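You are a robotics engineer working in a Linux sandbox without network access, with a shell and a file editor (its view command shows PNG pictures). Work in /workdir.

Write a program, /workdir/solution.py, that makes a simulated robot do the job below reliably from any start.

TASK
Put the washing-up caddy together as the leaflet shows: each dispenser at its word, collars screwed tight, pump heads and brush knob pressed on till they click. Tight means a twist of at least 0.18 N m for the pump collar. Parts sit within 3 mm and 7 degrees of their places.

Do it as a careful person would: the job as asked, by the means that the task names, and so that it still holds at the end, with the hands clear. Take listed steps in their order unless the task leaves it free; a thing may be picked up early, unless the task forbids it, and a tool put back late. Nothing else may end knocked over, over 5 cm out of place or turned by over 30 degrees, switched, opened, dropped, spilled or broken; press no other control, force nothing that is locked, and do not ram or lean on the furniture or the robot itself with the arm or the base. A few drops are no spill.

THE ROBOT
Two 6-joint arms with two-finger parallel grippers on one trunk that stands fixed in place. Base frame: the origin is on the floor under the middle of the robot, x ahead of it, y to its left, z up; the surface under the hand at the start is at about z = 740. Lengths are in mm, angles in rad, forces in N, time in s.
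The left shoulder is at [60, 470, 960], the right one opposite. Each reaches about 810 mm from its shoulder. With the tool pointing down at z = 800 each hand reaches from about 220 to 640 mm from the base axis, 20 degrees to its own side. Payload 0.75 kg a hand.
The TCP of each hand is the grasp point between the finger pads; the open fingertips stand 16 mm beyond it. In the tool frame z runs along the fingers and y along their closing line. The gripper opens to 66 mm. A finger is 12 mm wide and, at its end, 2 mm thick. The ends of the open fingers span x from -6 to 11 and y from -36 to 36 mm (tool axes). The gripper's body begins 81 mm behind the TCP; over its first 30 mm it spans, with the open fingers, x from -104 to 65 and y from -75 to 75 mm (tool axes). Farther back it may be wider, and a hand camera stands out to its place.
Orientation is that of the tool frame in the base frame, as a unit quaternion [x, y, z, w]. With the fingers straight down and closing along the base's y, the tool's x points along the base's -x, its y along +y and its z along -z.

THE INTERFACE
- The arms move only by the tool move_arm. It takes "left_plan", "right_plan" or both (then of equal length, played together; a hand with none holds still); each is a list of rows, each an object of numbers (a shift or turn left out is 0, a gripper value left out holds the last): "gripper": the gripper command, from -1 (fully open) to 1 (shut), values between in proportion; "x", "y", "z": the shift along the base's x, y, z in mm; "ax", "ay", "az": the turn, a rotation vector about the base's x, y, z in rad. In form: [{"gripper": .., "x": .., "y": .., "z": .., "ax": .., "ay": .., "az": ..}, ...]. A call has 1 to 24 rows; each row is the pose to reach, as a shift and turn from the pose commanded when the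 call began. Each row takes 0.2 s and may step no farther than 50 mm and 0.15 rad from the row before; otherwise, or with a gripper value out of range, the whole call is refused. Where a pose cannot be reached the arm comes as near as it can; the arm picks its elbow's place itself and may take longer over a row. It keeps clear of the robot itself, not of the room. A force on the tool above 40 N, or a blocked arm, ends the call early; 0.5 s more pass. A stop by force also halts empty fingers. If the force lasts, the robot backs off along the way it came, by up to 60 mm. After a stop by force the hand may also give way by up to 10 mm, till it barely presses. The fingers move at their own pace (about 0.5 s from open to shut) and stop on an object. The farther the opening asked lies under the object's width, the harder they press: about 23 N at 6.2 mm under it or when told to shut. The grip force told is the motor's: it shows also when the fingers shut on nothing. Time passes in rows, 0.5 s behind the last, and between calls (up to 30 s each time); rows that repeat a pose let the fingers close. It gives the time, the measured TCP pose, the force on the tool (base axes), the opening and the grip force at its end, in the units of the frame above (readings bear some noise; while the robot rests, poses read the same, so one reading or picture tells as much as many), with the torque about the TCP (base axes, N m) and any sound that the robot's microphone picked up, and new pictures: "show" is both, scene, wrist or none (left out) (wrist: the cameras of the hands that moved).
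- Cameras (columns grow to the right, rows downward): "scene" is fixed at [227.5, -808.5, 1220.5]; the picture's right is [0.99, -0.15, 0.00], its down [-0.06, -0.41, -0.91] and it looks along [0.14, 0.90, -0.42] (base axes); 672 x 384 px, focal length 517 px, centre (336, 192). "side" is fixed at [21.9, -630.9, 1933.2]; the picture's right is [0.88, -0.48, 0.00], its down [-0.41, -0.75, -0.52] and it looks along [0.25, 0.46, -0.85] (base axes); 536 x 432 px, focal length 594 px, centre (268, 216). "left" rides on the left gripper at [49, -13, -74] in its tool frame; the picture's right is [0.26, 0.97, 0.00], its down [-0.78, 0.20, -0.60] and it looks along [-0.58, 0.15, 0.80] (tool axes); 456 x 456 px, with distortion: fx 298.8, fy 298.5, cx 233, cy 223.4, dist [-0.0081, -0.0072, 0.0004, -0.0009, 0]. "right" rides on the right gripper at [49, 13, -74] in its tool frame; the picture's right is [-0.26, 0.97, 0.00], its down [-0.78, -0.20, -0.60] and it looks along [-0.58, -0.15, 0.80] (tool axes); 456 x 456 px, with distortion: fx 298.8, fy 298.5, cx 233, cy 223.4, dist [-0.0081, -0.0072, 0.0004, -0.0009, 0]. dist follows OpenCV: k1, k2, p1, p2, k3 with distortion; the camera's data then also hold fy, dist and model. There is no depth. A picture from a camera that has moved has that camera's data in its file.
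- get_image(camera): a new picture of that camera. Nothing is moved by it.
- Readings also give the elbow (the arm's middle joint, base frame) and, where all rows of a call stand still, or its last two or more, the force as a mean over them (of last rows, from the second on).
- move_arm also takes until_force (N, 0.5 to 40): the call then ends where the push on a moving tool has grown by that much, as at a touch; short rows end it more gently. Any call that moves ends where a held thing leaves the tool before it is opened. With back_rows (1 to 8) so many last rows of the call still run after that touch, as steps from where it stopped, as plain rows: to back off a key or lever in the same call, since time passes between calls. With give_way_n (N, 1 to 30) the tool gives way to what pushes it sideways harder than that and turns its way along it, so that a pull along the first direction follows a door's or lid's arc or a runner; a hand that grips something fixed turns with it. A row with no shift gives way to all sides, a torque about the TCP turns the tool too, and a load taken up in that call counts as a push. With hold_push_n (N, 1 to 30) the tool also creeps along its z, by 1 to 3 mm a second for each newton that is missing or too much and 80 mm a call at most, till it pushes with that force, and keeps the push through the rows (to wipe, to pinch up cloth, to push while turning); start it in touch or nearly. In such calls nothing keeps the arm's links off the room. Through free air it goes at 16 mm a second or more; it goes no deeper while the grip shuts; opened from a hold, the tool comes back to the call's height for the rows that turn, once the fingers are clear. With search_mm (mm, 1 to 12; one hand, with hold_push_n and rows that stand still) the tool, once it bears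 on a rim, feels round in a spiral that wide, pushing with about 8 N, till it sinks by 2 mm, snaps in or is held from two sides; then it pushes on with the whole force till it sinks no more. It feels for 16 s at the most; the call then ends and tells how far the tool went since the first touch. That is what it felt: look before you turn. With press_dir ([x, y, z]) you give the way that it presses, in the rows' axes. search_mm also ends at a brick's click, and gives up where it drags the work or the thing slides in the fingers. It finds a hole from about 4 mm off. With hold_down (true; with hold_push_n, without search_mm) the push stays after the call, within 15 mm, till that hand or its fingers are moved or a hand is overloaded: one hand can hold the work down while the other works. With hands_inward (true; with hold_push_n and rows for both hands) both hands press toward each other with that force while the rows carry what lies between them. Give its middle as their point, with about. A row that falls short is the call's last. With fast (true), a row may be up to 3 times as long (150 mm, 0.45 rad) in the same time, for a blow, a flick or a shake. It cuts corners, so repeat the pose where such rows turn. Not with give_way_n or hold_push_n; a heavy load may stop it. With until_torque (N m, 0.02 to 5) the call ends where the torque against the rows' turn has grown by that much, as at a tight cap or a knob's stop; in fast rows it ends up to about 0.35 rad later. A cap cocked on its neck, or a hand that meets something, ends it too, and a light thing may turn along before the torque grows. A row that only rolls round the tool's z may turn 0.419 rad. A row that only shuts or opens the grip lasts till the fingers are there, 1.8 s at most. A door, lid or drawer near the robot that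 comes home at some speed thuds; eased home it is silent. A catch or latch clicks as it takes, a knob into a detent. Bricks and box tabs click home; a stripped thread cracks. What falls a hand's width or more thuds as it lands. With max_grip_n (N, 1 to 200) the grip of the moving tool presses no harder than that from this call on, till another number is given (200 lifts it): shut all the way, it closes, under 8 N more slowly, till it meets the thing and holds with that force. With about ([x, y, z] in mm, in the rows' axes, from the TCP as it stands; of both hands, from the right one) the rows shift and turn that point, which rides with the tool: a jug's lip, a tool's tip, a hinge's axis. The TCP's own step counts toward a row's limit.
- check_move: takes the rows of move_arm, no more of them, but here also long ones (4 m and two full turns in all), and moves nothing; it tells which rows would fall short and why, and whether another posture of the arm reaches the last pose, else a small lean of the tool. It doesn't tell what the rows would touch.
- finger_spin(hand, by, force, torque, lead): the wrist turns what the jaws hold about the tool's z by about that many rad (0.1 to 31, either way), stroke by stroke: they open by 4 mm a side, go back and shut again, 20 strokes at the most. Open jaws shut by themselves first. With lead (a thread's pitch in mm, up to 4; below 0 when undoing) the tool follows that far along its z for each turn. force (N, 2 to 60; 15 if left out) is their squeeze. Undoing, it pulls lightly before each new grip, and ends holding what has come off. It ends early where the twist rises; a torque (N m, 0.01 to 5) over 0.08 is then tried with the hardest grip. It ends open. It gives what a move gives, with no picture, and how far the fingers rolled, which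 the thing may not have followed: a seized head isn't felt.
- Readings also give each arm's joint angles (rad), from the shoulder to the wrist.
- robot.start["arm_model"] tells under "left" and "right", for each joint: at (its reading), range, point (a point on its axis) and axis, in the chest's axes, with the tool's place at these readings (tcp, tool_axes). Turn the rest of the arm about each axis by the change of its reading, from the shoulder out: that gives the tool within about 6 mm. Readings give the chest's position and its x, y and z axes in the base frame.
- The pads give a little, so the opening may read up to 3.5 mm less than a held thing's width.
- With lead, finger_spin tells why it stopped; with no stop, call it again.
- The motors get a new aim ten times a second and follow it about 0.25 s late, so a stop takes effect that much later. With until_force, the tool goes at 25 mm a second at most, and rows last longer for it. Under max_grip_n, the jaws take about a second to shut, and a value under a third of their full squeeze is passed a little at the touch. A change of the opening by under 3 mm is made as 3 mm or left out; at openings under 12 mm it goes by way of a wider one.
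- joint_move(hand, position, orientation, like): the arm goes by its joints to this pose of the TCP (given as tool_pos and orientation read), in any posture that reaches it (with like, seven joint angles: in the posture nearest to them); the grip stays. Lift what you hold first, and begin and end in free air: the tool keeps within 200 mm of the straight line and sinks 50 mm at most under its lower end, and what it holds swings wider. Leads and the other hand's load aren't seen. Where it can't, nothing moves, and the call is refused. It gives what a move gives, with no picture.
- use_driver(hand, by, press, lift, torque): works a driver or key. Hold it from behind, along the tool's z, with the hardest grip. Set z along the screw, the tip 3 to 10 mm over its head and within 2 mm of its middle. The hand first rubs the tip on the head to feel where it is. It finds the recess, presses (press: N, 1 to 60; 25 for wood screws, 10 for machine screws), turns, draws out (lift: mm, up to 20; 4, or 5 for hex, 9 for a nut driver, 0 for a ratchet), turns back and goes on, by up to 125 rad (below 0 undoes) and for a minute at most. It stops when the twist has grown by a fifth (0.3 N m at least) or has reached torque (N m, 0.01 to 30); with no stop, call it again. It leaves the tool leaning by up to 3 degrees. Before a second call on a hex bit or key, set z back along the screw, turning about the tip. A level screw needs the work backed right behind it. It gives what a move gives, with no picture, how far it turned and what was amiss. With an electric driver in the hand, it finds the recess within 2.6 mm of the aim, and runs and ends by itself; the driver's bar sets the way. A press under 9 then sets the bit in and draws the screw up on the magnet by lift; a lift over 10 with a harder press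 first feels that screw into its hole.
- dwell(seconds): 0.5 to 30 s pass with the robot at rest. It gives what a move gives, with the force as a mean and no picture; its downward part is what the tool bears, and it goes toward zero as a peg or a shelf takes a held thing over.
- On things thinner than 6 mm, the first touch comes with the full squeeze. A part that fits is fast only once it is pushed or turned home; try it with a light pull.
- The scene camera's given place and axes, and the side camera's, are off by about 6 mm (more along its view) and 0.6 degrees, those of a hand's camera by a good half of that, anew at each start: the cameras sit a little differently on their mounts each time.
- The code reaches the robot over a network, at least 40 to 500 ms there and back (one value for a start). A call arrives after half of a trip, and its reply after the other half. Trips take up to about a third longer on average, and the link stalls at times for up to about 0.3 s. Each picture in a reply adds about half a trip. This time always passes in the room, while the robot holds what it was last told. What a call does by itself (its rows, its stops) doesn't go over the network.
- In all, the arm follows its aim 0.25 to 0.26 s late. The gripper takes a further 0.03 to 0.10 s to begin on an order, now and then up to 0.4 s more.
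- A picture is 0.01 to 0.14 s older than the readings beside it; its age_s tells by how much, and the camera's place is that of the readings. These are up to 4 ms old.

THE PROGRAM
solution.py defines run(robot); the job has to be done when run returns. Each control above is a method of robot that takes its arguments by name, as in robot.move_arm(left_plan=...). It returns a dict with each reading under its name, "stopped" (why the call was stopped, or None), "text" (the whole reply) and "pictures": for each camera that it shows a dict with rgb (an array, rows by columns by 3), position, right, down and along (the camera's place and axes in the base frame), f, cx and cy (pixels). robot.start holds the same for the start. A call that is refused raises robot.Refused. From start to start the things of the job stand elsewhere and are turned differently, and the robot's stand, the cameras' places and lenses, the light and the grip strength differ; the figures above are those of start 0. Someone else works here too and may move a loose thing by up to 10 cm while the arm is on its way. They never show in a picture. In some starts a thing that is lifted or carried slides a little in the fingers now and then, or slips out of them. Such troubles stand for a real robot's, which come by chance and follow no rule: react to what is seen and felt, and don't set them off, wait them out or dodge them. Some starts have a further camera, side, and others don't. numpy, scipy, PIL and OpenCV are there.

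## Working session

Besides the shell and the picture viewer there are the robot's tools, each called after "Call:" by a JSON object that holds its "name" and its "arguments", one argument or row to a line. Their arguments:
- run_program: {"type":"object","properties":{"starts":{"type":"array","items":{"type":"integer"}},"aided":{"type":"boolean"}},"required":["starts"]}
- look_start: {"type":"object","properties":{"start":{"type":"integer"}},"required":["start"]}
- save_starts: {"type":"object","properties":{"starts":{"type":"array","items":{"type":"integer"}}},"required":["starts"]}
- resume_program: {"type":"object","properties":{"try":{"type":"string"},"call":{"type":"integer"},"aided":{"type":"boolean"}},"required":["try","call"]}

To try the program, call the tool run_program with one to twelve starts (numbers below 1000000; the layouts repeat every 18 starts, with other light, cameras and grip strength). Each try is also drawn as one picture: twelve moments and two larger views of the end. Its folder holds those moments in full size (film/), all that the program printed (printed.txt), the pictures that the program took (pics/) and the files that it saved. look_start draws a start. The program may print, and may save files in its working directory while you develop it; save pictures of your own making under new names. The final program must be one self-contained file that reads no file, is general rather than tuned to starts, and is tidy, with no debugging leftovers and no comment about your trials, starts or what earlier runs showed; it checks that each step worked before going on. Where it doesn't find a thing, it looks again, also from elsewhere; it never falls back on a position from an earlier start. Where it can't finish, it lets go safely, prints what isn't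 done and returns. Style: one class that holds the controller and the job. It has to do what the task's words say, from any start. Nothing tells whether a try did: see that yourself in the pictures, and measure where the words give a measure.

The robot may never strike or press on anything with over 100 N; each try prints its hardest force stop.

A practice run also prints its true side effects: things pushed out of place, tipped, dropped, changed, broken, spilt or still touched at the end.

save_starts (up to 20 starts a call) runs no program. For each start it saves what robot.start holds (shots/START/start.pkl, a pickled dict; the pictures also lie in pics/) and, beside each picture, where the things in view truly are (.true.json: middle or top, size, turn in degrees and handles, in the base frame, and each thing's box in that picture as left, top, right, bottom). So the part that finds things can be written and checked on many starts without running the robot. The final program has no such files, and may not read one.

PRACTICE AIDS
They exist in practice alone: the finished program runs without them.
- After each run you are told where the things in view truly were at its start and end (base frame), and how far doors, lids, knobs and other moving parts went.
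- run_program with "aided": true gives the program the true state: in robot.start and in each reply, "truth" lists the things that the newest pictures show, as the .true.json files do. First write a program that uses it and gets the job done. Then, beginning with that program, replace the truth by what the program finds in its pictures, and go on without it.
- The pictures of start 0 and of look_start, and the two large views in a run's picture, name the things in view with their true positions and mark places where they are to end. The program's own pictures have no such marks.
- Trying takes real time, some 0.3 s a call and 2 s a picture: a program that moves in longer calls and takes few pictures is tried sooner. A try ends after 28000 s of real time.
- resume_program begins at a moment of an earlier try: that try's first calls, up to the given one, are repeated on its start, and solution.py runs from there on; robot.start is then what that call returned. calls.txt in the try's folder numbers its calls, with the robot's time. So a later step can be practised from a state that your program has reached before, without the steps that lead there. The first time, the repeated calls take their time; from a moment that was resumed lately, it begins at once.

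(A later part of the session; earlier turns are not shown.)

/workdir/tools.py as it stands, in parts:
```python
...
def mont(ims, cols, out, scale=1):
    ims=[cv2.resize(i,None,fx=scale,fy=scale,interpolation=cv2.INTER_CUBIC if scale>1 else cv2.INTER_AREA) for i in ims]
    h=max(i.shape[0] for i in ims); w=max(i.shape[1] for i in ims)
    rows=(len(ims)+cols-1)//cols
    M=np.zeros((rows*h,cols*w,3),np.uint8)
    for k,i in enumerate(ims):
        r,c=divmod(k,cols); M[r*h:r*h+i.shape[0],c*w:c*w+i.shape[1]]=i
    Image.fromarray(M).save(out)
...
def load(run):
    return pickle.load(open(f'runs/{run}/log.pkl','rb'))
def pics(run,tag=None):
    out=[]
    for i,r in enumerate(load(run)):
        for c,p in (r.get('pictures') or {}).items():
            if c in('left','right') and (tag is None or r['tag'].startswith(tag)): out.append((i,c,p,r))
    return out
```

View /workdir/v/a.png

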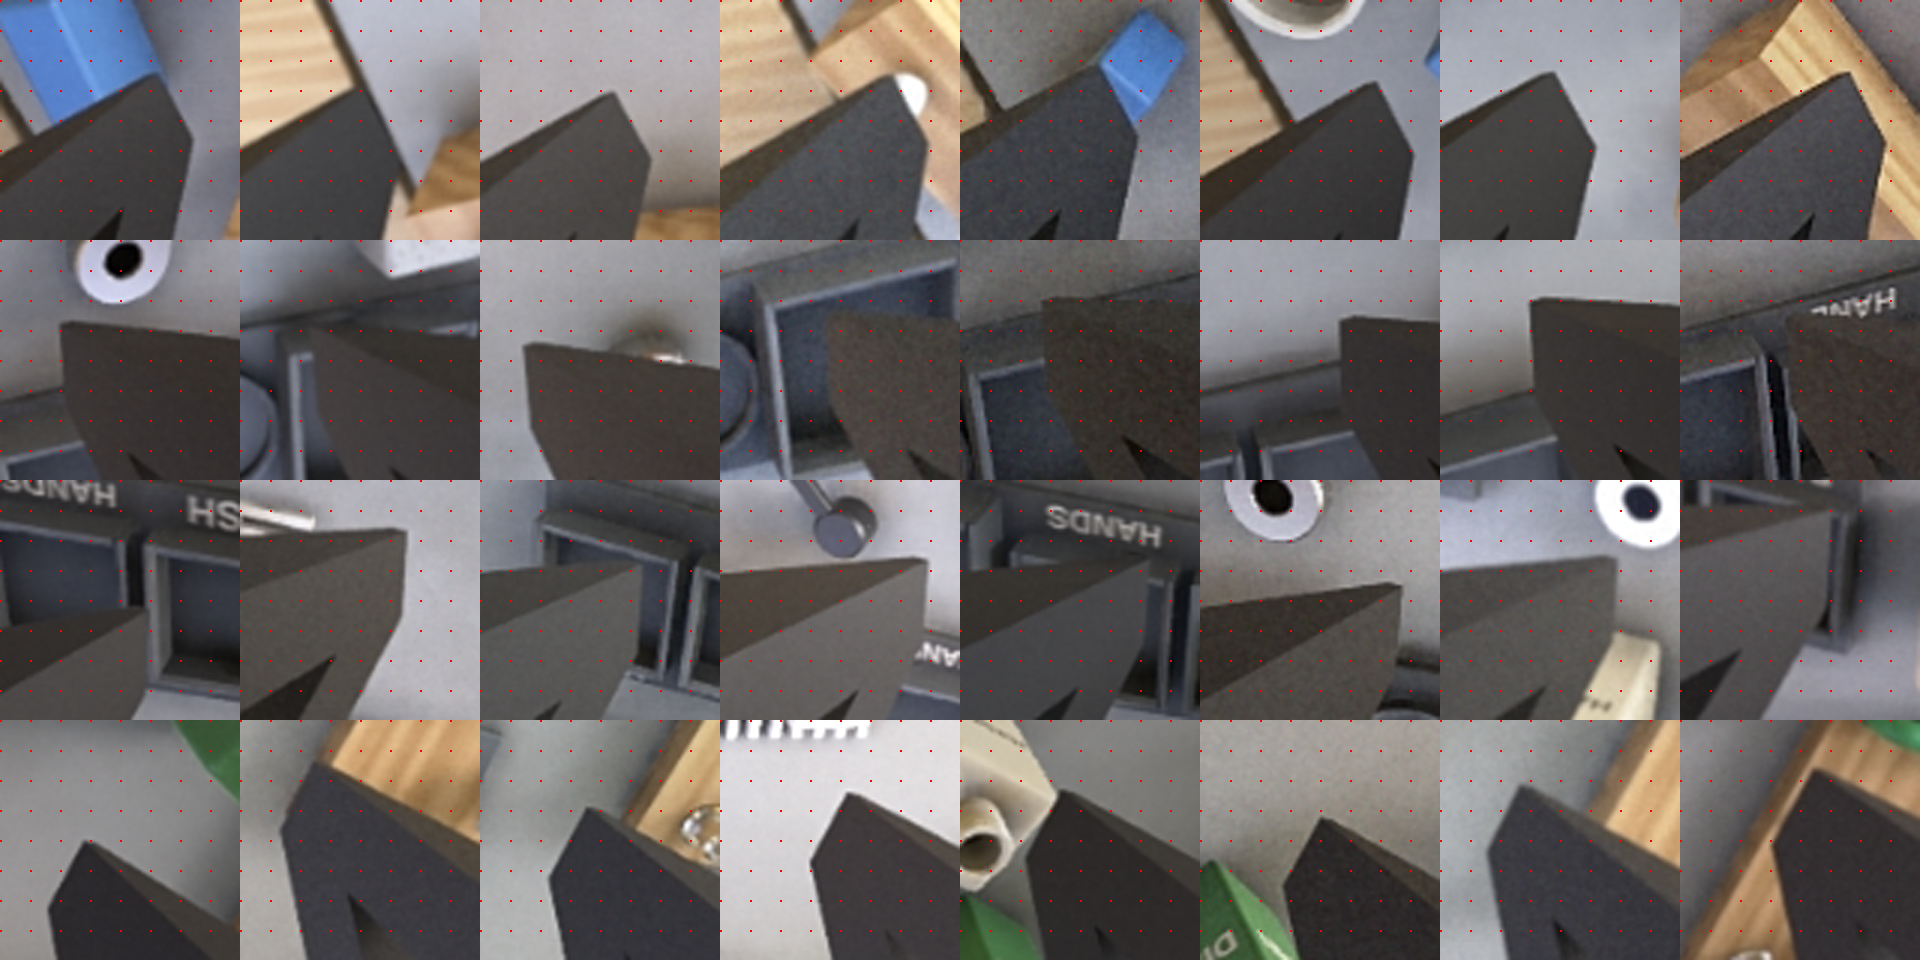

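```bash
cd /workdir; cat > vis.py <<'E'
import numpy as np, cv2
from scipy.spatial.transform import Rotation
def rot(v): return cv2.Rodrigues(np.array(v,float))[0]
def rotvec(R): return Rotation.from_matrix(R[:3,:3]).as_rotvec()
def frame(p=(0,0,0),r=(0,0,0)):
    T=np.eye(4); T[:3,3]=p; T[:3,:3]=r if np.ndim(r)==2 else rot(r); return T
def inv(T): return frame(-T[:3,:3].T@T[:3,3],T[:3,:3].T)
def app(T,P): return np.asarray(P)@T[:3,:3].T+T[:3,3]
def unit(v): return v/np.maximum(np.linalg.norm(v,axis=-1,keepdims=True),1e-9)
def lathe(profile,at=(0,0),n=32):
    a=np.arange(n)*2*np.pi/n; k=1+(np.pi/n)**2/3
    return np.array([np.c_[at[0]+k*r*np.cos(a),at[1]+k*r*np.sin(a),np.full(n,z)] for r,z in profile])
def prism(profile,at=(0,0),bevel=0):
    rings=[]
    for a,b,z in profile:
        c=min(bevel,a,b)
        q=[(a,b-c),(a-c,b),(c-a,b),(-a,b-c)] if bevel else [(a,b),(-a,b)]
        q=np.array(q+[(-x,-y) for x,y in q])+at
        rings.append(np.c_[q,np.full(len(q),z)])
    return np.array(rings)
def box(a,b,z0,z1,at=(0,0),bevel=0):
    c=bevel
    mid=[(a-c,b-c,z0),(a,b,z0+c),(a,b,z1-c),(a-c,b-c,z1)] if c else [(a,b,z0),(a,b,z1)]
    return prism([(0,0,z0)]+mid+[(0,0,z1)],at,c)
class Shape:
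    def __init__(s,lofts,crease=25):
        V,F,E,EF,L,H=[],[],[],[],[],[]; nv=nf=0
        for li,l in enumerate(lofts):
            m,n=l.shape[:2]
            i,j=np.mgrid[:m-1,:n]; k=(j+1)%n
            V.append(l.reshape(-1,3)); F.append(nv+np.stack([i*n+j,i*n+k,i*n+n+k,i*n+n+j],-1).reshape(-1,4))
            E+=[nv+np.stack([i*n+k,i*n+n+k],-1).reshape(-1,2),nv+np.stack([i*n+j,i*n+k],-1)[1:].reshape(-1,2)]
            EF+=[nf+np.stack([i*n+j,i*n+k],-1).reshape(-1,2),nf+np.stack([i*n+j,i*n-n+j],-1)[1:].reshape(-1,2)]
            L.append(np.full((m-1)*n,li)); nv+=m*n; nf+=(m-1)*n
        s.V,s.F,E,EF,s.L=map(np.concatenate,(V,F,E,EF,L))
        Q=s.V[s.F]; N=np.cross(Q[:,2]-Q[:,0],Q[:,3]-Q[:,1]); s.area=np.linalg.norm(N,axis=1)/2; s.N=unit(N); s.Q=Q
        s.C=Q.mean(1); s.D=(s.N*s.C).sum(1)
        cos=(s.N[EF[:,0]]*s.N[EF[:,1]]).sum(1)
        keep=(cos<0.9999)&(s.area[EF].min(1)>1e-6)&(np.linalg.norm(s.V[E[:,0]]-s.V[E[:,1]],axis=1)>1e-3)
        s.E,s.EF=E[keep],EF[keep]; s.sharp=cos[keep]<np.cos(np.radians(crease))
        s.mid=(s.V.min(0)+s.V.max(0))/2; s.radius=np.linalg.norm(s.V-s.mid,axis=1).max()
    def outline(s,eye,step):
        front=(s.N@eye>s.D)[s.EF].sum(1)
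        e=np.flatnonzero((front==1)|((front==2)&s.sharp))
        A,B=s.V[s.E[e,0]],s.V[s.E[e,1]]
        ray=(A+B)/2-eye
        ln=np.linalg.norm(np.cross(B-A,ray),axis=1)/(ray*ray).sum(1)
        cum=np.cumsum(ln)
        if not len(e): return np.zeros((0,3)),np.zeros((0,3)),e,np.zeros(0),e
        at=np.arange(step/2,cum[-1],step); k=np.searchsorted(cum,at); t=1-(cum[k]-at)/ln[k]
        return A[k]+(B-A)[k]*t[:,None],unit(B-A)[k],e[k],t,front[e[k]]==1
    def hides(s,eye,P,depth=0.3):
        out=np.zeros(len(P),bool); d=P-eye; m=s.mid-eye
        near=np.flatnonzero(np.linalg.norm(np.cross(unit(d),m),axis=1)<s.radius)
        f=np.flatnonzero((s.N@eye>s.D)&(s.area>1e-6))
        if len(near) and len(f):
            Q=s.Q[f]-eye; side=np.cross(Q,np.roll(Q,-1,1)).astype(np.float32); d=d[near].astype(np.float32)
            inside=(P[near]@s.N[f].T<s.D[f]-depth)
            for k in range(4): inside&=d@side[:,k].T<=1e-3
            out[near]=inside.any(1)
        return out
class View:
    def __init__(s,p):
        s.rgb=p['rgb']; s.T=frame(p['position'],Rotation.from_matrix(np.c_[p['right'],p['down'],p['along']]).as_matrix())
        s.f=np.array([p['f'],p.get('fy',p['f'])]); s.c=np.array([p['cx'],p['cy']])-PIX; s.dist=np.array(p.get('dist',np.zeros(5)))
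        s.img=cv2.GaussianBlur(np.log(s.rgb.astype(np.float32)+30),(0,0),0.7)
    def project(s,P):
        z=np.maximum(P[...,2],1); x,y=P[...,0]/z,P[...,1]/z; r=np.minimum(x*x+y*y,2); k1,k2,p1,p2,k3=s.dist
        g=1+r*(k1+r*(k2+r*k3))
        return np.stack([x*g+2*p1*x*y+p2*(r+2*x*x),y*g+p1*(r+2*y*y)+2*p2*x*y],-1)*s.f+s.c
    def inside(s,uv,m=3):
        h,w=s.rgb.shape[:2]; return (uv[...,0]>m)&(uv[...,0]<w-1-m)&(uv[...,1]>m)&(uv[...,1]<h-1-m)
    def profiles(s,uv,n,reach):
        S=np.arange(-reach-0.5,reach+0.6,0.5); t=n[:,::-1]*[1,-1]
        base=uv[:,None]+S[None,:,None]*n[:,None]
        I=sum(cv2.remap(s.img,(base+k*t[:,None]).astype(np.float32),None,cv2.INTER_LINEAR,borderMode=cv2.BORDER_REPLICATE) for k in(-1.5,0,1.5))/3
        return S[1:-1],np.sqrt(((I[:,2:]-I[:,:-2])**2).mean(2))
PIX=0.5
def peaks(S,g,floor=0.012):
    a,b,c=g[:,:-2],g[:,1:-1],g[:,2:]
    pk=(b>=a)&(b>c)&(b>floor)
    pos=S[1:-1]+0.25*(a-c)/np.minimum(a-2*b+c,-1e-6)
    return np.where(pk,pos,0),np.where(pk,(b-floor)/(b+0.04),0)
def samples(view,Tc,items,step=4,extra=()):
    out=[]; eyes=[(sh,inv(T),app(inv(T),Tc[:3,3])) for sh,T in list(items)+list(extra)]
    W=inv(Tc)
    for (sh,T),(_,_,eye) in zip(items,eyes):
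        c=app(W@T,sh.mid)
        if c[2]+sh.radius<0 or np.hypot(c[0],c[1])-1.5*sh.radius>1.1*c[2]: out.append(None); continue
        P,D,e,t,sil=sh.outline(eye,step/view.f[0])
        P,D=app(T,P),D@T[:3,:3].T; C=app(W,P); uv=view.project(C)
        ok=np.flatnonzero(view.inside(uv)&(C[:,2]>10)&((P[:,2]>738)|(Tc[2,3]<100)))
        for s2,Ti,ey in eyes:
            if len(ok): ok=ok[~s2.hides(ey,app(Ti,P[ok]))]
        if not len(ok): out.append(None); continue
        P,D,C,uv=P[ok],D[ok],C[ok],uv[ok]
        n=unit(view.project(app(W,P+0.1*D))-uv)[:,::-1]*[1,-1]
        out.append(dict(P=P,uv=uv,n=n,e=e[ok],t=t[ok],sil=sil[ok]))
    return out
def rowsfor(view,Tc,P,n):
    C=app(inv(Tc),P); a=np.c_[n*view.f,-(n*view.f*C[:,:2]).sum(1)/C[:,2]]/C[:,2:]
    return a@Tc[:3,:3].T
def match(pos,wt,d,sig,out=0.03):
    w=wt*np.exp(-0.5*((pos-d[:,None])/sig)**2); tot=w.sum(1)
    return (w*pos).sum(1)/np.maximum(tot,1e-9)-d,tot/(tot+out)
def draw(view,S,s=2,gam=0.7):
    im=cv2.resize((255*(view.rgb/255.)**gam).astype(np.uint8),None,fx=s,fy=s,interpolation=cv2.INTER_CUBIC)
    for m in S:
        if m is None: continue
        for u in (m['uv']+0.5)*s-0.5: cv2.circle(im,(int(u[0]*8),int(u[1]*8)),8,(255,0,255),-1,cv2.LINE_AA,3)
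    return im
E
cat > shp.py <<'E'
from vis import *
def well(a,b,wall,ch,z0,z1,at):
    return prism([(a,b,z0),(a,b,z1),(a-wall+ch,b-wall+ch,z1),(a-wall,b-wall,z1-ch*1.5),(a-wall,b-wall,z0),(0,0,z0)],at)
PAR=dict(
caddy=dict(zp=5,x1=-106,x2=-40,y1=2,a1=29.5,w1=3.5,c1=1.5,h1=28,x3=34,y3=0,a3=37,b3=41,w3=3.5,x4=106,y4=0,r4=32.5,i4=29,h4=12),
bottle=dict(h=90,ro=12,ri=8.5,bv=1.7),
pump=dict(rs=6,top=33,fl=2,rf=11.5,rb=7.5,lb=35,rt=2.5,ch=1),
collar=dict(r=15.7,ri=6.5,ch=1),
head=dict(r=10.5,w=3.5,z0=12,z1=18,ch=1),
grid=dict(bw=2.5,bh=5,dw=2,dl=34,dh=42,hw=5,hl=14,h0=40),
bar=dict(bv=1.5),
dish=dict(ri=23,ci=1.5,co=1,fl=4),
brush=dict(rb=20,z0=20,z1=36,ch=2,rp=5,cp=1),
knob=dict(r0=10.5,z0=14,z1=16,z2=26,rt=11,r1=13),
block=dict(d=0),
finger=dict(x0=-3,x1=7,t0=1.5,xa=-17,xb=20,t1=16,zk=-38,xc=30,zb=-52,t2=22,xd=-24),
)
def build(n,p):
    g=type('P',(),p)
    if n=='caddy':
        return Shape([box(140,46,0,g.zp),well(g.a1,g.a1,g.w1,g.c1,g.zp,g.h1,(g.x1,g.y1)),well(g.a1,g.a1,g.w1,g.c1,g.zp,g.h1,(g.x2,g.y1)),well(g.a3,g.b3,g.w3,g.c1,g.zp,40,(g.x3,g.y3)),lathe([(g.r4,g.zp),(g.r4,g.h4),(g.i4,g.h4),(g.i4,g.zp)],(g.x4,g.y4))],40)
    if n=='bottle': return Shape([box(25,25,0,g.h,bevel=g.bv),lathe([(g.ro,g.h),(g.ro,108),(g.ri,108),(g.ri,g.h+0.1)])],62)
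    if n=='pump': return Shape([lathe([(0,g.top-135),(g.rt,g.top-135),(g.rt,-g.lb),(g.rb,-g.lb),(g.rb,0),(g.rf,0),(g.rf,g.fl),(g.rs,g.fl)],n=24),lathe([(g.rs+0.01,g.fl-1),(g.rs+0.01,g.top-g.ch),(g.rs-g.ch,g.top),(0,g.top)],n=24)],50)
    if n=='collar': return Shape([lathe([(0,0),(g.r,0),(g.r,17-g.ch),(g.r-g.ch,17),(g.ri,17),(g.ri,15)])],40)
    if n=='head': return Shape([lathe([(0,0),(g.r,0),(g.r,20-g.ch),(g.r-g.ch,20),(0,20)],n=24),box(g.w,13,g.z0,g.z1,(0,-21.5),bevel=0.8)],62)
    if n=='grid': return Shape([box(33,g.bw,0,g.bh,(0,y)) for y in np.linspace(g.bw-37,37-g.bw,8)]+[box(g.dw,g.dl,g.bh-0.5,g.dh),box(g.hw,g.hl,g.h0,56,bevel=1.2)],62)
    if n=='bar': return Shape([box(12.5,35,0,54,bevel=g.bv)],62)
    if n=='dish': return Shape([lathe([(0,0),(28,0),(28,24-g.co),(28-g.co,24),(g.ri+g.ci,24),(g.ri,24-g.ci),(g.ri,g.fl),(0,g.fl)])],40)
    if n=='brush': return Shape([lathe([(0,0),(g.rb,0),(g.rb,g.z0),(22,g.z0),(22,g.z1-g.ch),(22-g.ch,g.z1),(g.rp,g.z1),(g.rp,48-g.cp),(g.rp-g.cp,48),(0,48)])],40)
    if n=='knob': return Shape([lathe([(0,0),(g.r0,0),(g.r0,g.z0),(g.r1,g.z0),(16,g.z1),(16,g.z2),(g.rt,32),(0,32)])],30)
    if n=='block': return Shape([box(28+g.d,60+g.d,0,72)])
    if n.startswith('finger'):
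        R=[(0,0,0,-80),(g.xd,22,g.t2,-80),(g.xd,g.xc,g.t2,-60),(g.xa+(g.xa-g.x0)/(g.zk-16)*(g.zb-g.zk),g.xc,g.t2,g.zb),(g.xa,g.xb,g.t1,g.zk),(g.x0,g.x1,g.t0,16),(g.x0,g.x0,0,16)]
        l=np.array([[(b,t,z),(a,t,z),(a,0,z),(b,0,z)] for a,b,t,z in R],float)
        if n=='finger-': l=l[:,::-1]*[1,-1,1]
        return Shape([l],181)
KIND={'caddy base':'caddy','dish soap dispenser':'bottle','hand soap dispenser':'bottle','soap pump':'pump','drain grid':'grid','pumice block':'bar','laundry soap bar':'bar','brush dish':'dish','brush head':'brush','pump collar':'collar','pump head':'head','brush knob':'knob','pump block':'block'}
def tpose(t):
    k=KIND[t['name']]; T=frame([*t['centre'][:2],740],[0,0,np.radians(t['yaw'])])
    if k=='head': T=T@frame([0,12,0])
    if k=='pump': T[2,3]=886-PAR['pump']['top']
    return T
E
cat > t1.py <<'E'
from tools import *; from shp import *
import time
SHP={n:build(n,p) for n,p in PAR.items()}; SHP['finger-']=build('finger-',PAR['finger'])
P=pics('005_start7'); ims=[]
for k in (18,40,43,85):
    i,c,p,r=P[k]; v=View(p)
    items=[(SHP[KIND[t['name']]],tpose(t)) for t in r['truth'] if t['name'] in KIND]
    Tt=frame(r[c+'_tool_pos'],Rotation.from_quat(r[c+'_orientation']).as_matrix()); w=r[c+'_grip_width']
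    items+=[(SHP['finger'],Tt@frame([0,w/2,0])),(SHP['finger-'],Tt@frame([0,-w/2,0]))]
    t=time.time(); S=samples(v,v.T,items); print(time.time()-t,sum(len(m['P']) for m in S if m))
    ims.append(draw(v,S))
mont(ims,2,'v/a.png')
E
python3 t1.py
```

```text
0.030301332473754883 1348
0.015910625457763672 734
0.026724815368652344 1448
0.029308319091796875 1331
```

View /workdir/v/a.png

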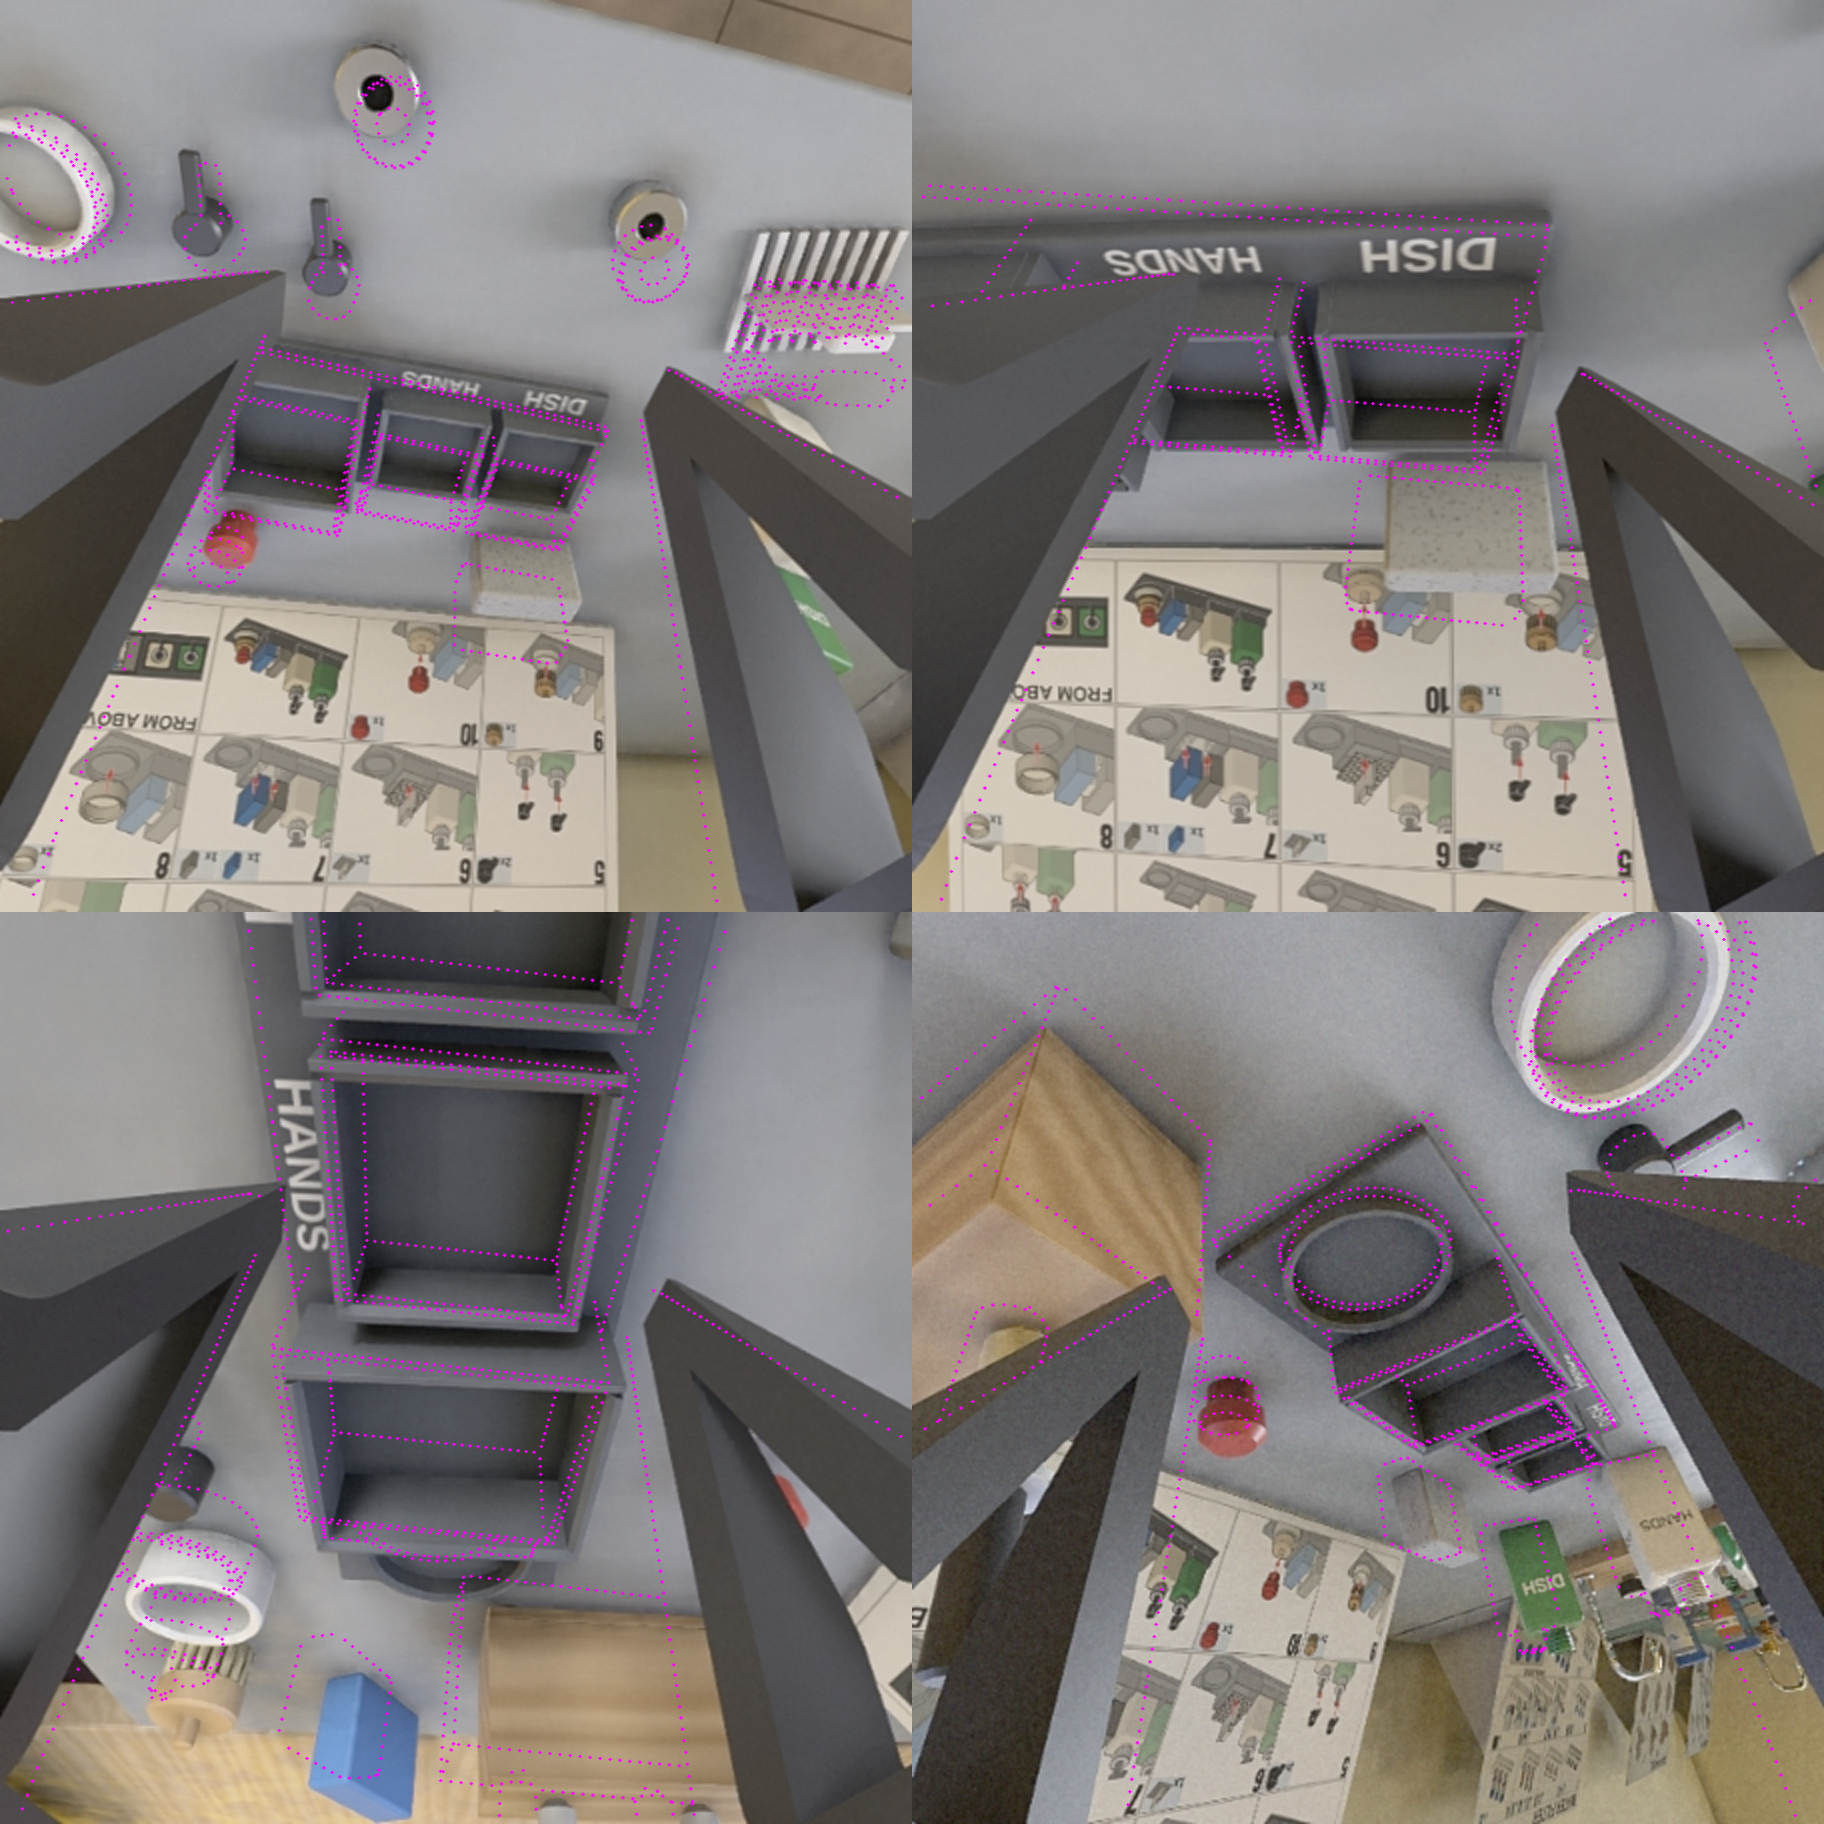

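```bash
cd /workdir; sed -i 's/(g.x0,g.x0,0,16)\]/(2,2,0,16)]/; s/l=np.array(\[\[(b,t,z),(a,t,z),(a,0,z),(b,0,z)\] for a,b,t,z in R\],float)/l=np.array([[(b,t,z),(a,t,z),(a,0,z),(b,0,z)] for a,b,t,z in R],float); l[0,:,1]=l[-1,:,1]=0.5/; s/xa=-17,xb=20/xa=-13,xb=20/; s/xd=-24/xd=-19/' shp.py
cat >> vis.py <<'E'
def ridges(view,blur):
    gx=cv2.Sobel(view.img,-1,1,0)/8; gy=cv2.Sobel(view.img,-1,0,1)/8; out=[]
    for k in range(8):
        c,s=np.cos(k*np.pi/8),np.sin(k*np.pi/8)
        g=np.sqrt(((c*gx+s*gy)**2).mean(2)); x=np.sqrt(((c*gy-s*gx)**2).mean(2))
        e=np.maximum(g-1.5*x-0.008,0); e=e/(e+0.025)
        out.append(cv2.GaussianBlur(e,(0,0),blur)-cv2.blur(e,(25,25)))
    return np.array(out)
def shiftscore(M,uv,n,R):
    Mp=np.pad(M,((0,0),(R,R),(R,R))); W=np.lib.stride_tricks.sliding_window_view(Mp,(2*R+1,2*R+1),(1,2))
    o=np.round(np.arctan2(n[:,1],n[:,0])/(np.pi/8)).astype(int)%8; u=np.round(uv).astype(int)
    return W[o,u[:,1],u[:,0]].sum(0)
def tw(x): return frame(x[:3],x[3:])
def about(c):
    A=np.eye(6); A[:3,3:]=np.array([[0,-c[2],c[1]],[c[2],0,-c[0]],[-c[1],c[0],0]]); return A
def move(T,x,c):
    R=rot(x[3:]); return frame(c+x[:3]-R@c,R)@T
E
cat > fit1.py <<'E'
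from tools import *; from shp import *
import sys,time
def shapes(PAR):
    S={n:build(n,p) for n,p in PAR.items()}; S['finger-']=build('finger-',PAR['finger']); return S
SHP=shapes(PAR)
def toolT(r,c): return frame(r[c+'_tool_pos'],Rotation.from_quat(r[c+'_orientation']).as_matrix())
def things(r,L0):
    T=[t for t in r['truth'] if t['name'] in KIND]
    if not any(t['name']=='pump block' for t in T):
        ps=[t for t in T if t['name']=='soap pump']
        if len(ps)==2: T.append(dict(name='pump block',centre=(np.array(ps[0]['centre'])+ps[1]['centre'])/2,yaw=ps[0]['yaw']))
    return T
def fingers(v,r,c,Tc,S=SHP):
    Tt=Tc@inv(v.T)@toolT(r,c); w=r[c+'_grip_width']
    return [(S['finger'],Tt@frame([2,w/2-2.5,2])),(S['finger-'],Tt@frame([2,-w/2+2.5,2]))]
def cat(S,k): return np.concatenate([m[k] for m in S if m])
def refine(v,r,c,items,Tc,sigs,prior=np.array([8,8,8,.06,.06,.06]),T0=None):
    T0=v.T if T0 is None else T0
    for sig in sigs:
        S=samples(v,Tc,items,4,fingers(v,r,c,Tc))
        if not any(S): return Tc,0,0,None
        P,uv,n=cat(S,'P'),cat(S,'uv'),cat(S,'n'); pos,wt=peaks(*v.profiles(uv,n,int(2+2.5*sig)))
        a=rowsfor(v,Tc,P,n); o=Tc[:3,3]; J=-np.c_[a,np.cross(P-o,a)]
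        x0=np.r_[Tc[:3,3]-T0[:3,3],rotvec(Tc@inv(T0))]; x=np.zeros(6)
        for it in range(4):
            res,w=match(pos,wt,J@x,sig); W=w/(sig*sig*6)
            H=(J.T*W)@J+np.diag(prior**-2.); x+=np.linalg.solve(H,J.T@(W*res)-(x0+x)/prior**2)
        Tc=move(Tc,x,o)
    return Tc,(w*np.exp(-res**2)).mean(),len(w),np.linalg.inv(H)
def coarse(v,r,c,items,T0,R=40):
    M=ridges(v,2.0); best=[]
    for roll in(-0.05,-0.025,0,0.025,0.05):
        Tc=T0@frame(r=[0,0,roll]); S=samples(v,Tc,items,7,fingers(v,r,c,Tc))
        if not any(S): return []
        sc=shiftscore(M,cat(S,'uv'),cat(S,'n'),R); j,i=np.unravel_index(sc.argmax(),sc.shape)
        m=cat(S,'uv').mean(0); d0=unit(np.r_[(m-v.c)/v.f,1]); d1=unit(np.r_[(m+[i-R,j-R]-v.c)/v.f,1])
        best.append((sc.max(),Tc@frame(r=np.cross(d1,d0))))
    best.sort(key=lambda b:-b[0]); return [b[1] for b in best[:3]]
if __name__=='__main__':
  for run in sys.argv[1:]:
    P=pics(run); out={}
    for k,(i,c,p,r) in enumerate(P):
        v=View(p); items=[(SHP[KIND[t['name']]],tpose(t)) for t in things(r,None)]
        res=[refine(v,r,c,items,T,(4,3,2,1.5,1,1)) for T in coarse(v,r,c,items,v.T)]
        if res: out[k]=max(res,key=lambda a:a[1])
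    pickle.dump(out,open(f'v/cam_{run}.pkl','wb'))
E
time (python3 fit1.py 005_start7 005_start12 & python3 fit1.py 005_start17 005_start8; wait)
python3 -c "
from fit1 import *
np.set_printoptions(precision=1,suppress=True,linewidth=200)
run='005_start7';P=pics(run);out=pickle.load(open(f'v/cam_{run}.pkl','rb'))
for k,(T,q,n,C) in out.items():
    i,c,p,r=P[k]; v=View(p)
    if r['tag'][:4]!='fing' and C is not None and q>0.4 and k<60:
        E=T@inv(v.T); Tt=toolT(r,c); j=np.array(r[c+'_joint angles'])[[0,1,3,4,5,6]]
        print(k,c[0],round(q,2),n,'tcp',app(E,Tt[:3,3])-Tt[:3,3],'rot',np.degrees(rotvec(E)),'tool',np.degrees(Tt[:3,:3].T@rotvec(E)),'q',j,np.degrees(np.sqrt(np.diag(C))[3:].max()).round(2))
"
```

```text
0 r 0.68 925 tcp [ 5.  -9.5 -1.4] rot [-0.5  3.5 -2. ] tool [0.5 3.5 2. ] q [0.9 0.4 1.2 0.  1.6 0.9] 0.24
1 l 0.68 909 tcp [ 2.4 -1.6  2.4] rot [ 3.3 -2.2 -2.8] tool [-3.3 -2.3  2.8] q [0.9 0.3 1.3 0.  1.6 0.9] 0.22
14 l 0.62 409 tcp [-0.8 -0.9  4.5] rot [ 4.4 -1.2 -3.1] tool [-4.4 -1.2  3. ] q [ 0.5 -0.3  2.   0.   1.4  0.5] 0.44
15 l 0.68 309 tcp [-0.5 -0.3  5.8] rot [ 4.  -0.6 -3.2] tool [-4.  -0.6  3.2] q [0.4 0.1 1.6 0.  1.4 0.4] 0.25
16 l 0.72 825 tcp [ 2.  -1.4  1.9] rot [ 3.3 -2.6 -3.2] tool [-3.3 -2.5  3.2] q [0.9 0.1 1.6 0.  1.4 0.9] 0.21
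17 l 0.64 906 tcp [ 2.5 -0.8  2.4] rot [ 3.2 -1.5 -2.7] tool [-3.2 -1.5  2.7] q [0.8 0.4 1.1 0.  1.6 0.8] 0.21
18 l 0.68 1154 tcp [ 1.6 -1.3  1.6] rot [ 2.7 -2.7 -3. ] tool [-2.7 -2.7  3. ] q [ 1.1  0.6  1.1 -0.   1.5  1.1] 0.13
19 l 0.64 950 tcp [ 0.1 -0.3  1.3] rot [ 2.9 -2.1 -3.1] tool [-3.6  0.7  3. ] q [0.8 0.6 1.1 0.  1.5 0. ] 0.16
20 l 0.62 744 tcp [ 1.2 -2.   2.9] rot [ 4.  -1.6 -3.6] tool [-1.6 -4.   3.6] q [ 0.7  0.3  1.5 -0.   1.3  1.5] 0.18
21 l 0.7 1457 tcp [-0.2  1.3  2.9] rot [ 3.2 -1.3 -3.4] tool [-0.6  3.6  3.3] q [ 0.7  0.3  1.5  0.   1.3 -1.1] 0.1
22 l 0.68 577 tcp [2.6 1.2 3.1] rot [ 3.4 -1.2 -3.7] tool [ 2.  -3.   3.7] q [ 0.7  0.3  1.5 -0.   1.3  2.5] 0.21
23 l 0.6 605 tcp [-0.6 -5.   0.9] rot [ 4.6 -1.6 -2.9] tool [-3.5  1.8  4.1] q [0.7 0.5 1.2 0.  1.1 0. ] 0.27
24 l 0.7 514 tcp [-0.1 -0.9  3. ] rot [ 3.4 -1.2 -3.4] tool [-4.2 -1.2  2.2] q [0.5 0.5 1.2 0.1 1.7 0.5] 0.17
25 l 0.76 186 tcp [-2.9 -1.4  6.6] rot [ 3.6 -0.9 -3. ] tool [-3.7  0.3  3.1] q [ 0.3  0.7  1.1  0.   1.4 -0. ] 0.26
26 l 0.59 230 tcp [ 1.9 -4.1  8.4] rot [ 3.2  0.3 -3.5] tool [-1.8 -0.3  4.4] q [ 0.5  0.2  1.9 -0.3  0.8  0.9] 0.19
27 l 0.7 333 tcp [-3.7  0.6  4.8] rot [ 3.5 -0.1 -3.9] tool [-1.   3.3  3.9] q [ 0.2  0.5  1.4  0.1  1.2 -1.1] 0.22
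28 l 0.67 362 tcp [-1.4 -0.8  4.3] rot [ 3.7 -1.  -4. ] tool [-3.7  1.1  4. ] q [ 0.5  0.4  1.6  0.   1.2 -0. ] 0.14
29 l 0.67 467 tcp [-0.  -4.1  4.6] rot [ 3.7 -2.1 -4.3] tool [-2.1 -1.9  5.3] q [ 0.8  0.   2.2 -0.4  0.7  1.1] 0.16
30 l 0.71 1172 tcp [-2.8  1.3  2.4] rot [ 3.2 -0.6 -4.4] tool [-0.6  3.2  4.5] q [ 0.4  0.3  1.8  0.1  1.  -1.1] 0.09
31 l 0.67 1196 tcp [-0.5  0.   2.1] rot [ 3.  -1.5 -4.5] tool [-3.2  0.8  4.5] q [ 0.7  0.2  1.9  0.   1.  -0. ] 0.13
32 l 0.65 750 tcp [-0.5 -4.4  2.7] rot [ 3.  -2.4 -4.8] tool [-1.5 -1.6  5.8] q [ 1.   0.   2.4 -0.5  0.5  1.2] 0.12
33 l 0.75 1215 tcp [-2.8  1.9  1.6] rot [ 2.5 -0.7 -5. ] tool [-0.   2.7  4.9] q [ 0.5  0.2  2.1  0.2  0.8 -1.2] 0.12
34 l 0.63 414 tcp [-2.3 -2.9  3.8] rot [ 2.5 -1.8 -4.3] tool [-1.  -1.5  4.9] q [ 0.7  0.6  1.4 -0.3  0.8  0.8] 0.26
35 l 0.61 506 tcp [-2.2  0.1  3.4] rot [ 3.8 -0.9 -3.4] tool [-0.9  3.9  3.3] q [ 0.5  1.   0.8  0.1  1.4 -1. ] 0.2
36 l 0.52 961 tcp [ 1.2 -0.8 -3.6] rot [ 1.5 -2.7 -4.7] tool [-3.  -0.3  4.7] q [ 0.9  0.5  1.6  0.   1.  -0. ] 0.11
37 l 0.69 802 tcp [-1.2 -3.4  3.2] rot [ 2.2 -2.3 -4.9] tool [-1.  -1.1  5.6] q [ 1.1  0.2  2.2 -0.5  0.5  1.1] 0.13
38 l 0.66 899 tcp [-2.1  2.3  0.9] rot [ 2.4 -1.6 -4.8] tool [-0.4  2.8  4.8] q [ 0.7  0.3  1.9  0.1  0.9 -1.2] 0.15
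39 l 0.55 836 tcp [ 2.5 -0.5  0.9] rot [ 1.8  0.6 -3.3] tool [-0.9  1.7  3.3] q [ 0.7  0.9  0.9  0.   1.4 -0. ] 0.2
40 l 0.58 579 tcp [-1.6 -7.1  0.8] rot [ 3.7 -2.6 -3.5] tool [-2.7 -1.6  4.8] q [ 0.9  0.5  1.7 -0.3  0.7  0.9] 0.19
41 l 0.6 1247 tcp [-1.6  0.1 -1.3] rot [ 2.7 -1.4 -4.2] tool [-0.7  2.9  4.3] q [ 0.6  0.7  1.2  0.1  1.1 -1. ] 0.1
42 l 0.53 849 tcp [-0.2 -4.9  0.2] rot [ 2.9 -2.8 -3.7] tool [-2.2 -1.5  4.8] q [ 1.   0.7  1.4 -0.3  0.8  0.8] 0.12
43 l 0.52 1288 tcp [-0.1 -0.7 -1.9] rot [ 3.1 -0.9 -3.6] tool [0.  3.3 3.5] q [ 0.8  1.   0.7  0.1  1.4 -1. ] 0.1
44 r 0.7 218 tcp [ 2.2  0.3 -0.1] rot [ 0.2  3.4 -2.8] tool [-0.3  3.4  2.8] q [ 0.4 -0.3  2.   0.   1.4  0.4] 0.59
45 r 0.76 229 tcp [ 1.7 -0.4 -1.4] rot [-0.1  3.3 -2.3] tool [0.1 3.3 2.3] q [0.4 0.1 1.6 0.  1.4 0.4] 0.43
46 r 0.71 760 tcp [ 4.7 -8.1 -1.7] rot [-0.8  3.5 -2.3] tool [0.7 3.5 2.3] q [0.9 0.2 1.6 0.  1.4 0.9] 0.23
47 r 0.64 1068 tcp [ 4.3 -8.  -1.5] rot [-0.3  3.7 -2.1] tool [0.3 3.7 2.1] q [0.8 0.5 1.1 0.  1.6 0.8] 0.22
48 r 0.68 1062 tcp [  6.6 -10.2  -2.1] rot [-1.1  3.3 -2.2] tool [1.1 3.3 2.2] q [1.1 0.6 1.1 0.  1.5 1.1] 0.13
49 r 0.64 1115 tcp [ 3.5 -5.3 -2.4] rot [-0.8  3.8 -2.4] tool [-2.2  3.2  2.4] q [0.8 0.6 1.2 0.  1.5 0. ] 0.15
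50 r 0.67 392 tcp [-0.2 -7.4 -4.1] rot [-0.4  2.3 -2.5] tool [2.  1.4 2.5] q [ 0.7  0.3  1.5 -0.   1.3  1.5] 0.42
51 r 0.72 1410 tcp [-0.7 -4.3 -2.7] rot [-0.3  3.7 -2.6] tool [-3.7 -0.6  2.6] q [ 0.7  0.3  1.5  0.   1.3 -1.1] 0.13
52 r 0.72 316 tcp [-2.2 -9.8 -2.7] rot [-0.3  2.3 -2.7] tool [ 2.2 -0.8  2.6] q [ 0.7  0.3  1.5 -0.   1.3  2.5] 0.48
53 r 0.6 765 tcp [ 5.  -4.6 -4.1] rot [-0.3  4.3 -2.3] tool [-1.7  3.5  3. ] q [0.7 0.5 1.2 0.  1.1 0. ] 0.19
54 r 0.6 518 tcp [ 4.9 -1.8  0.9] rot [-0.5  3.9 -2.1] tool [-0.2  3.8  2.2] q [0.5 0.5 1.2 0.1 1.7 0.5] 0.25
55 r 0.68 396 tcp [ 2.5 -4.  -0.4] rot [ 0.3  3.8 -3. ] tool [-2.   3.2  3.1] q [ 0.5  0.4  1.8  0.   1.  -0. ] 0.15
56 r 0.63 588 tcp [ 3.4  1.9 -1.3] rot [ 2.6  3.5 -2.4] tool [-3.2 -0.2  3.8] q [ 0.2  0.1  2.3  0.5  0.5 -1.2] 0.11
57 r 0.79 126 tcp [ 4.1 -9.4 -1.2] rot [ 0.1  3.5 -4. ] tool [1.8 3.2 3.9] q [ 0.6  0.3  2.  -0.1  0.8  1.1] 0.63
58 r 0.63 842 tcp [ 3.  -4.9 -2.1] rot [-0.5  3.5 -3.3] tool [-1.9  2.9  3.4] q [ 0.7  0.3  1.9  0.   0.9 -0. ] 0.12
59 r 0.67 1003 tcp [ 2.8  2.6 -0.7] rot [ 1.3  3.5 -2.4] tool [-2.7 -0.1  3.6] q [ 0.4  0.   2.4  0.6  0.5 -1.3] 0.11
real	1m48.859s
user	3m21.996s
sys	0m2.903s
```

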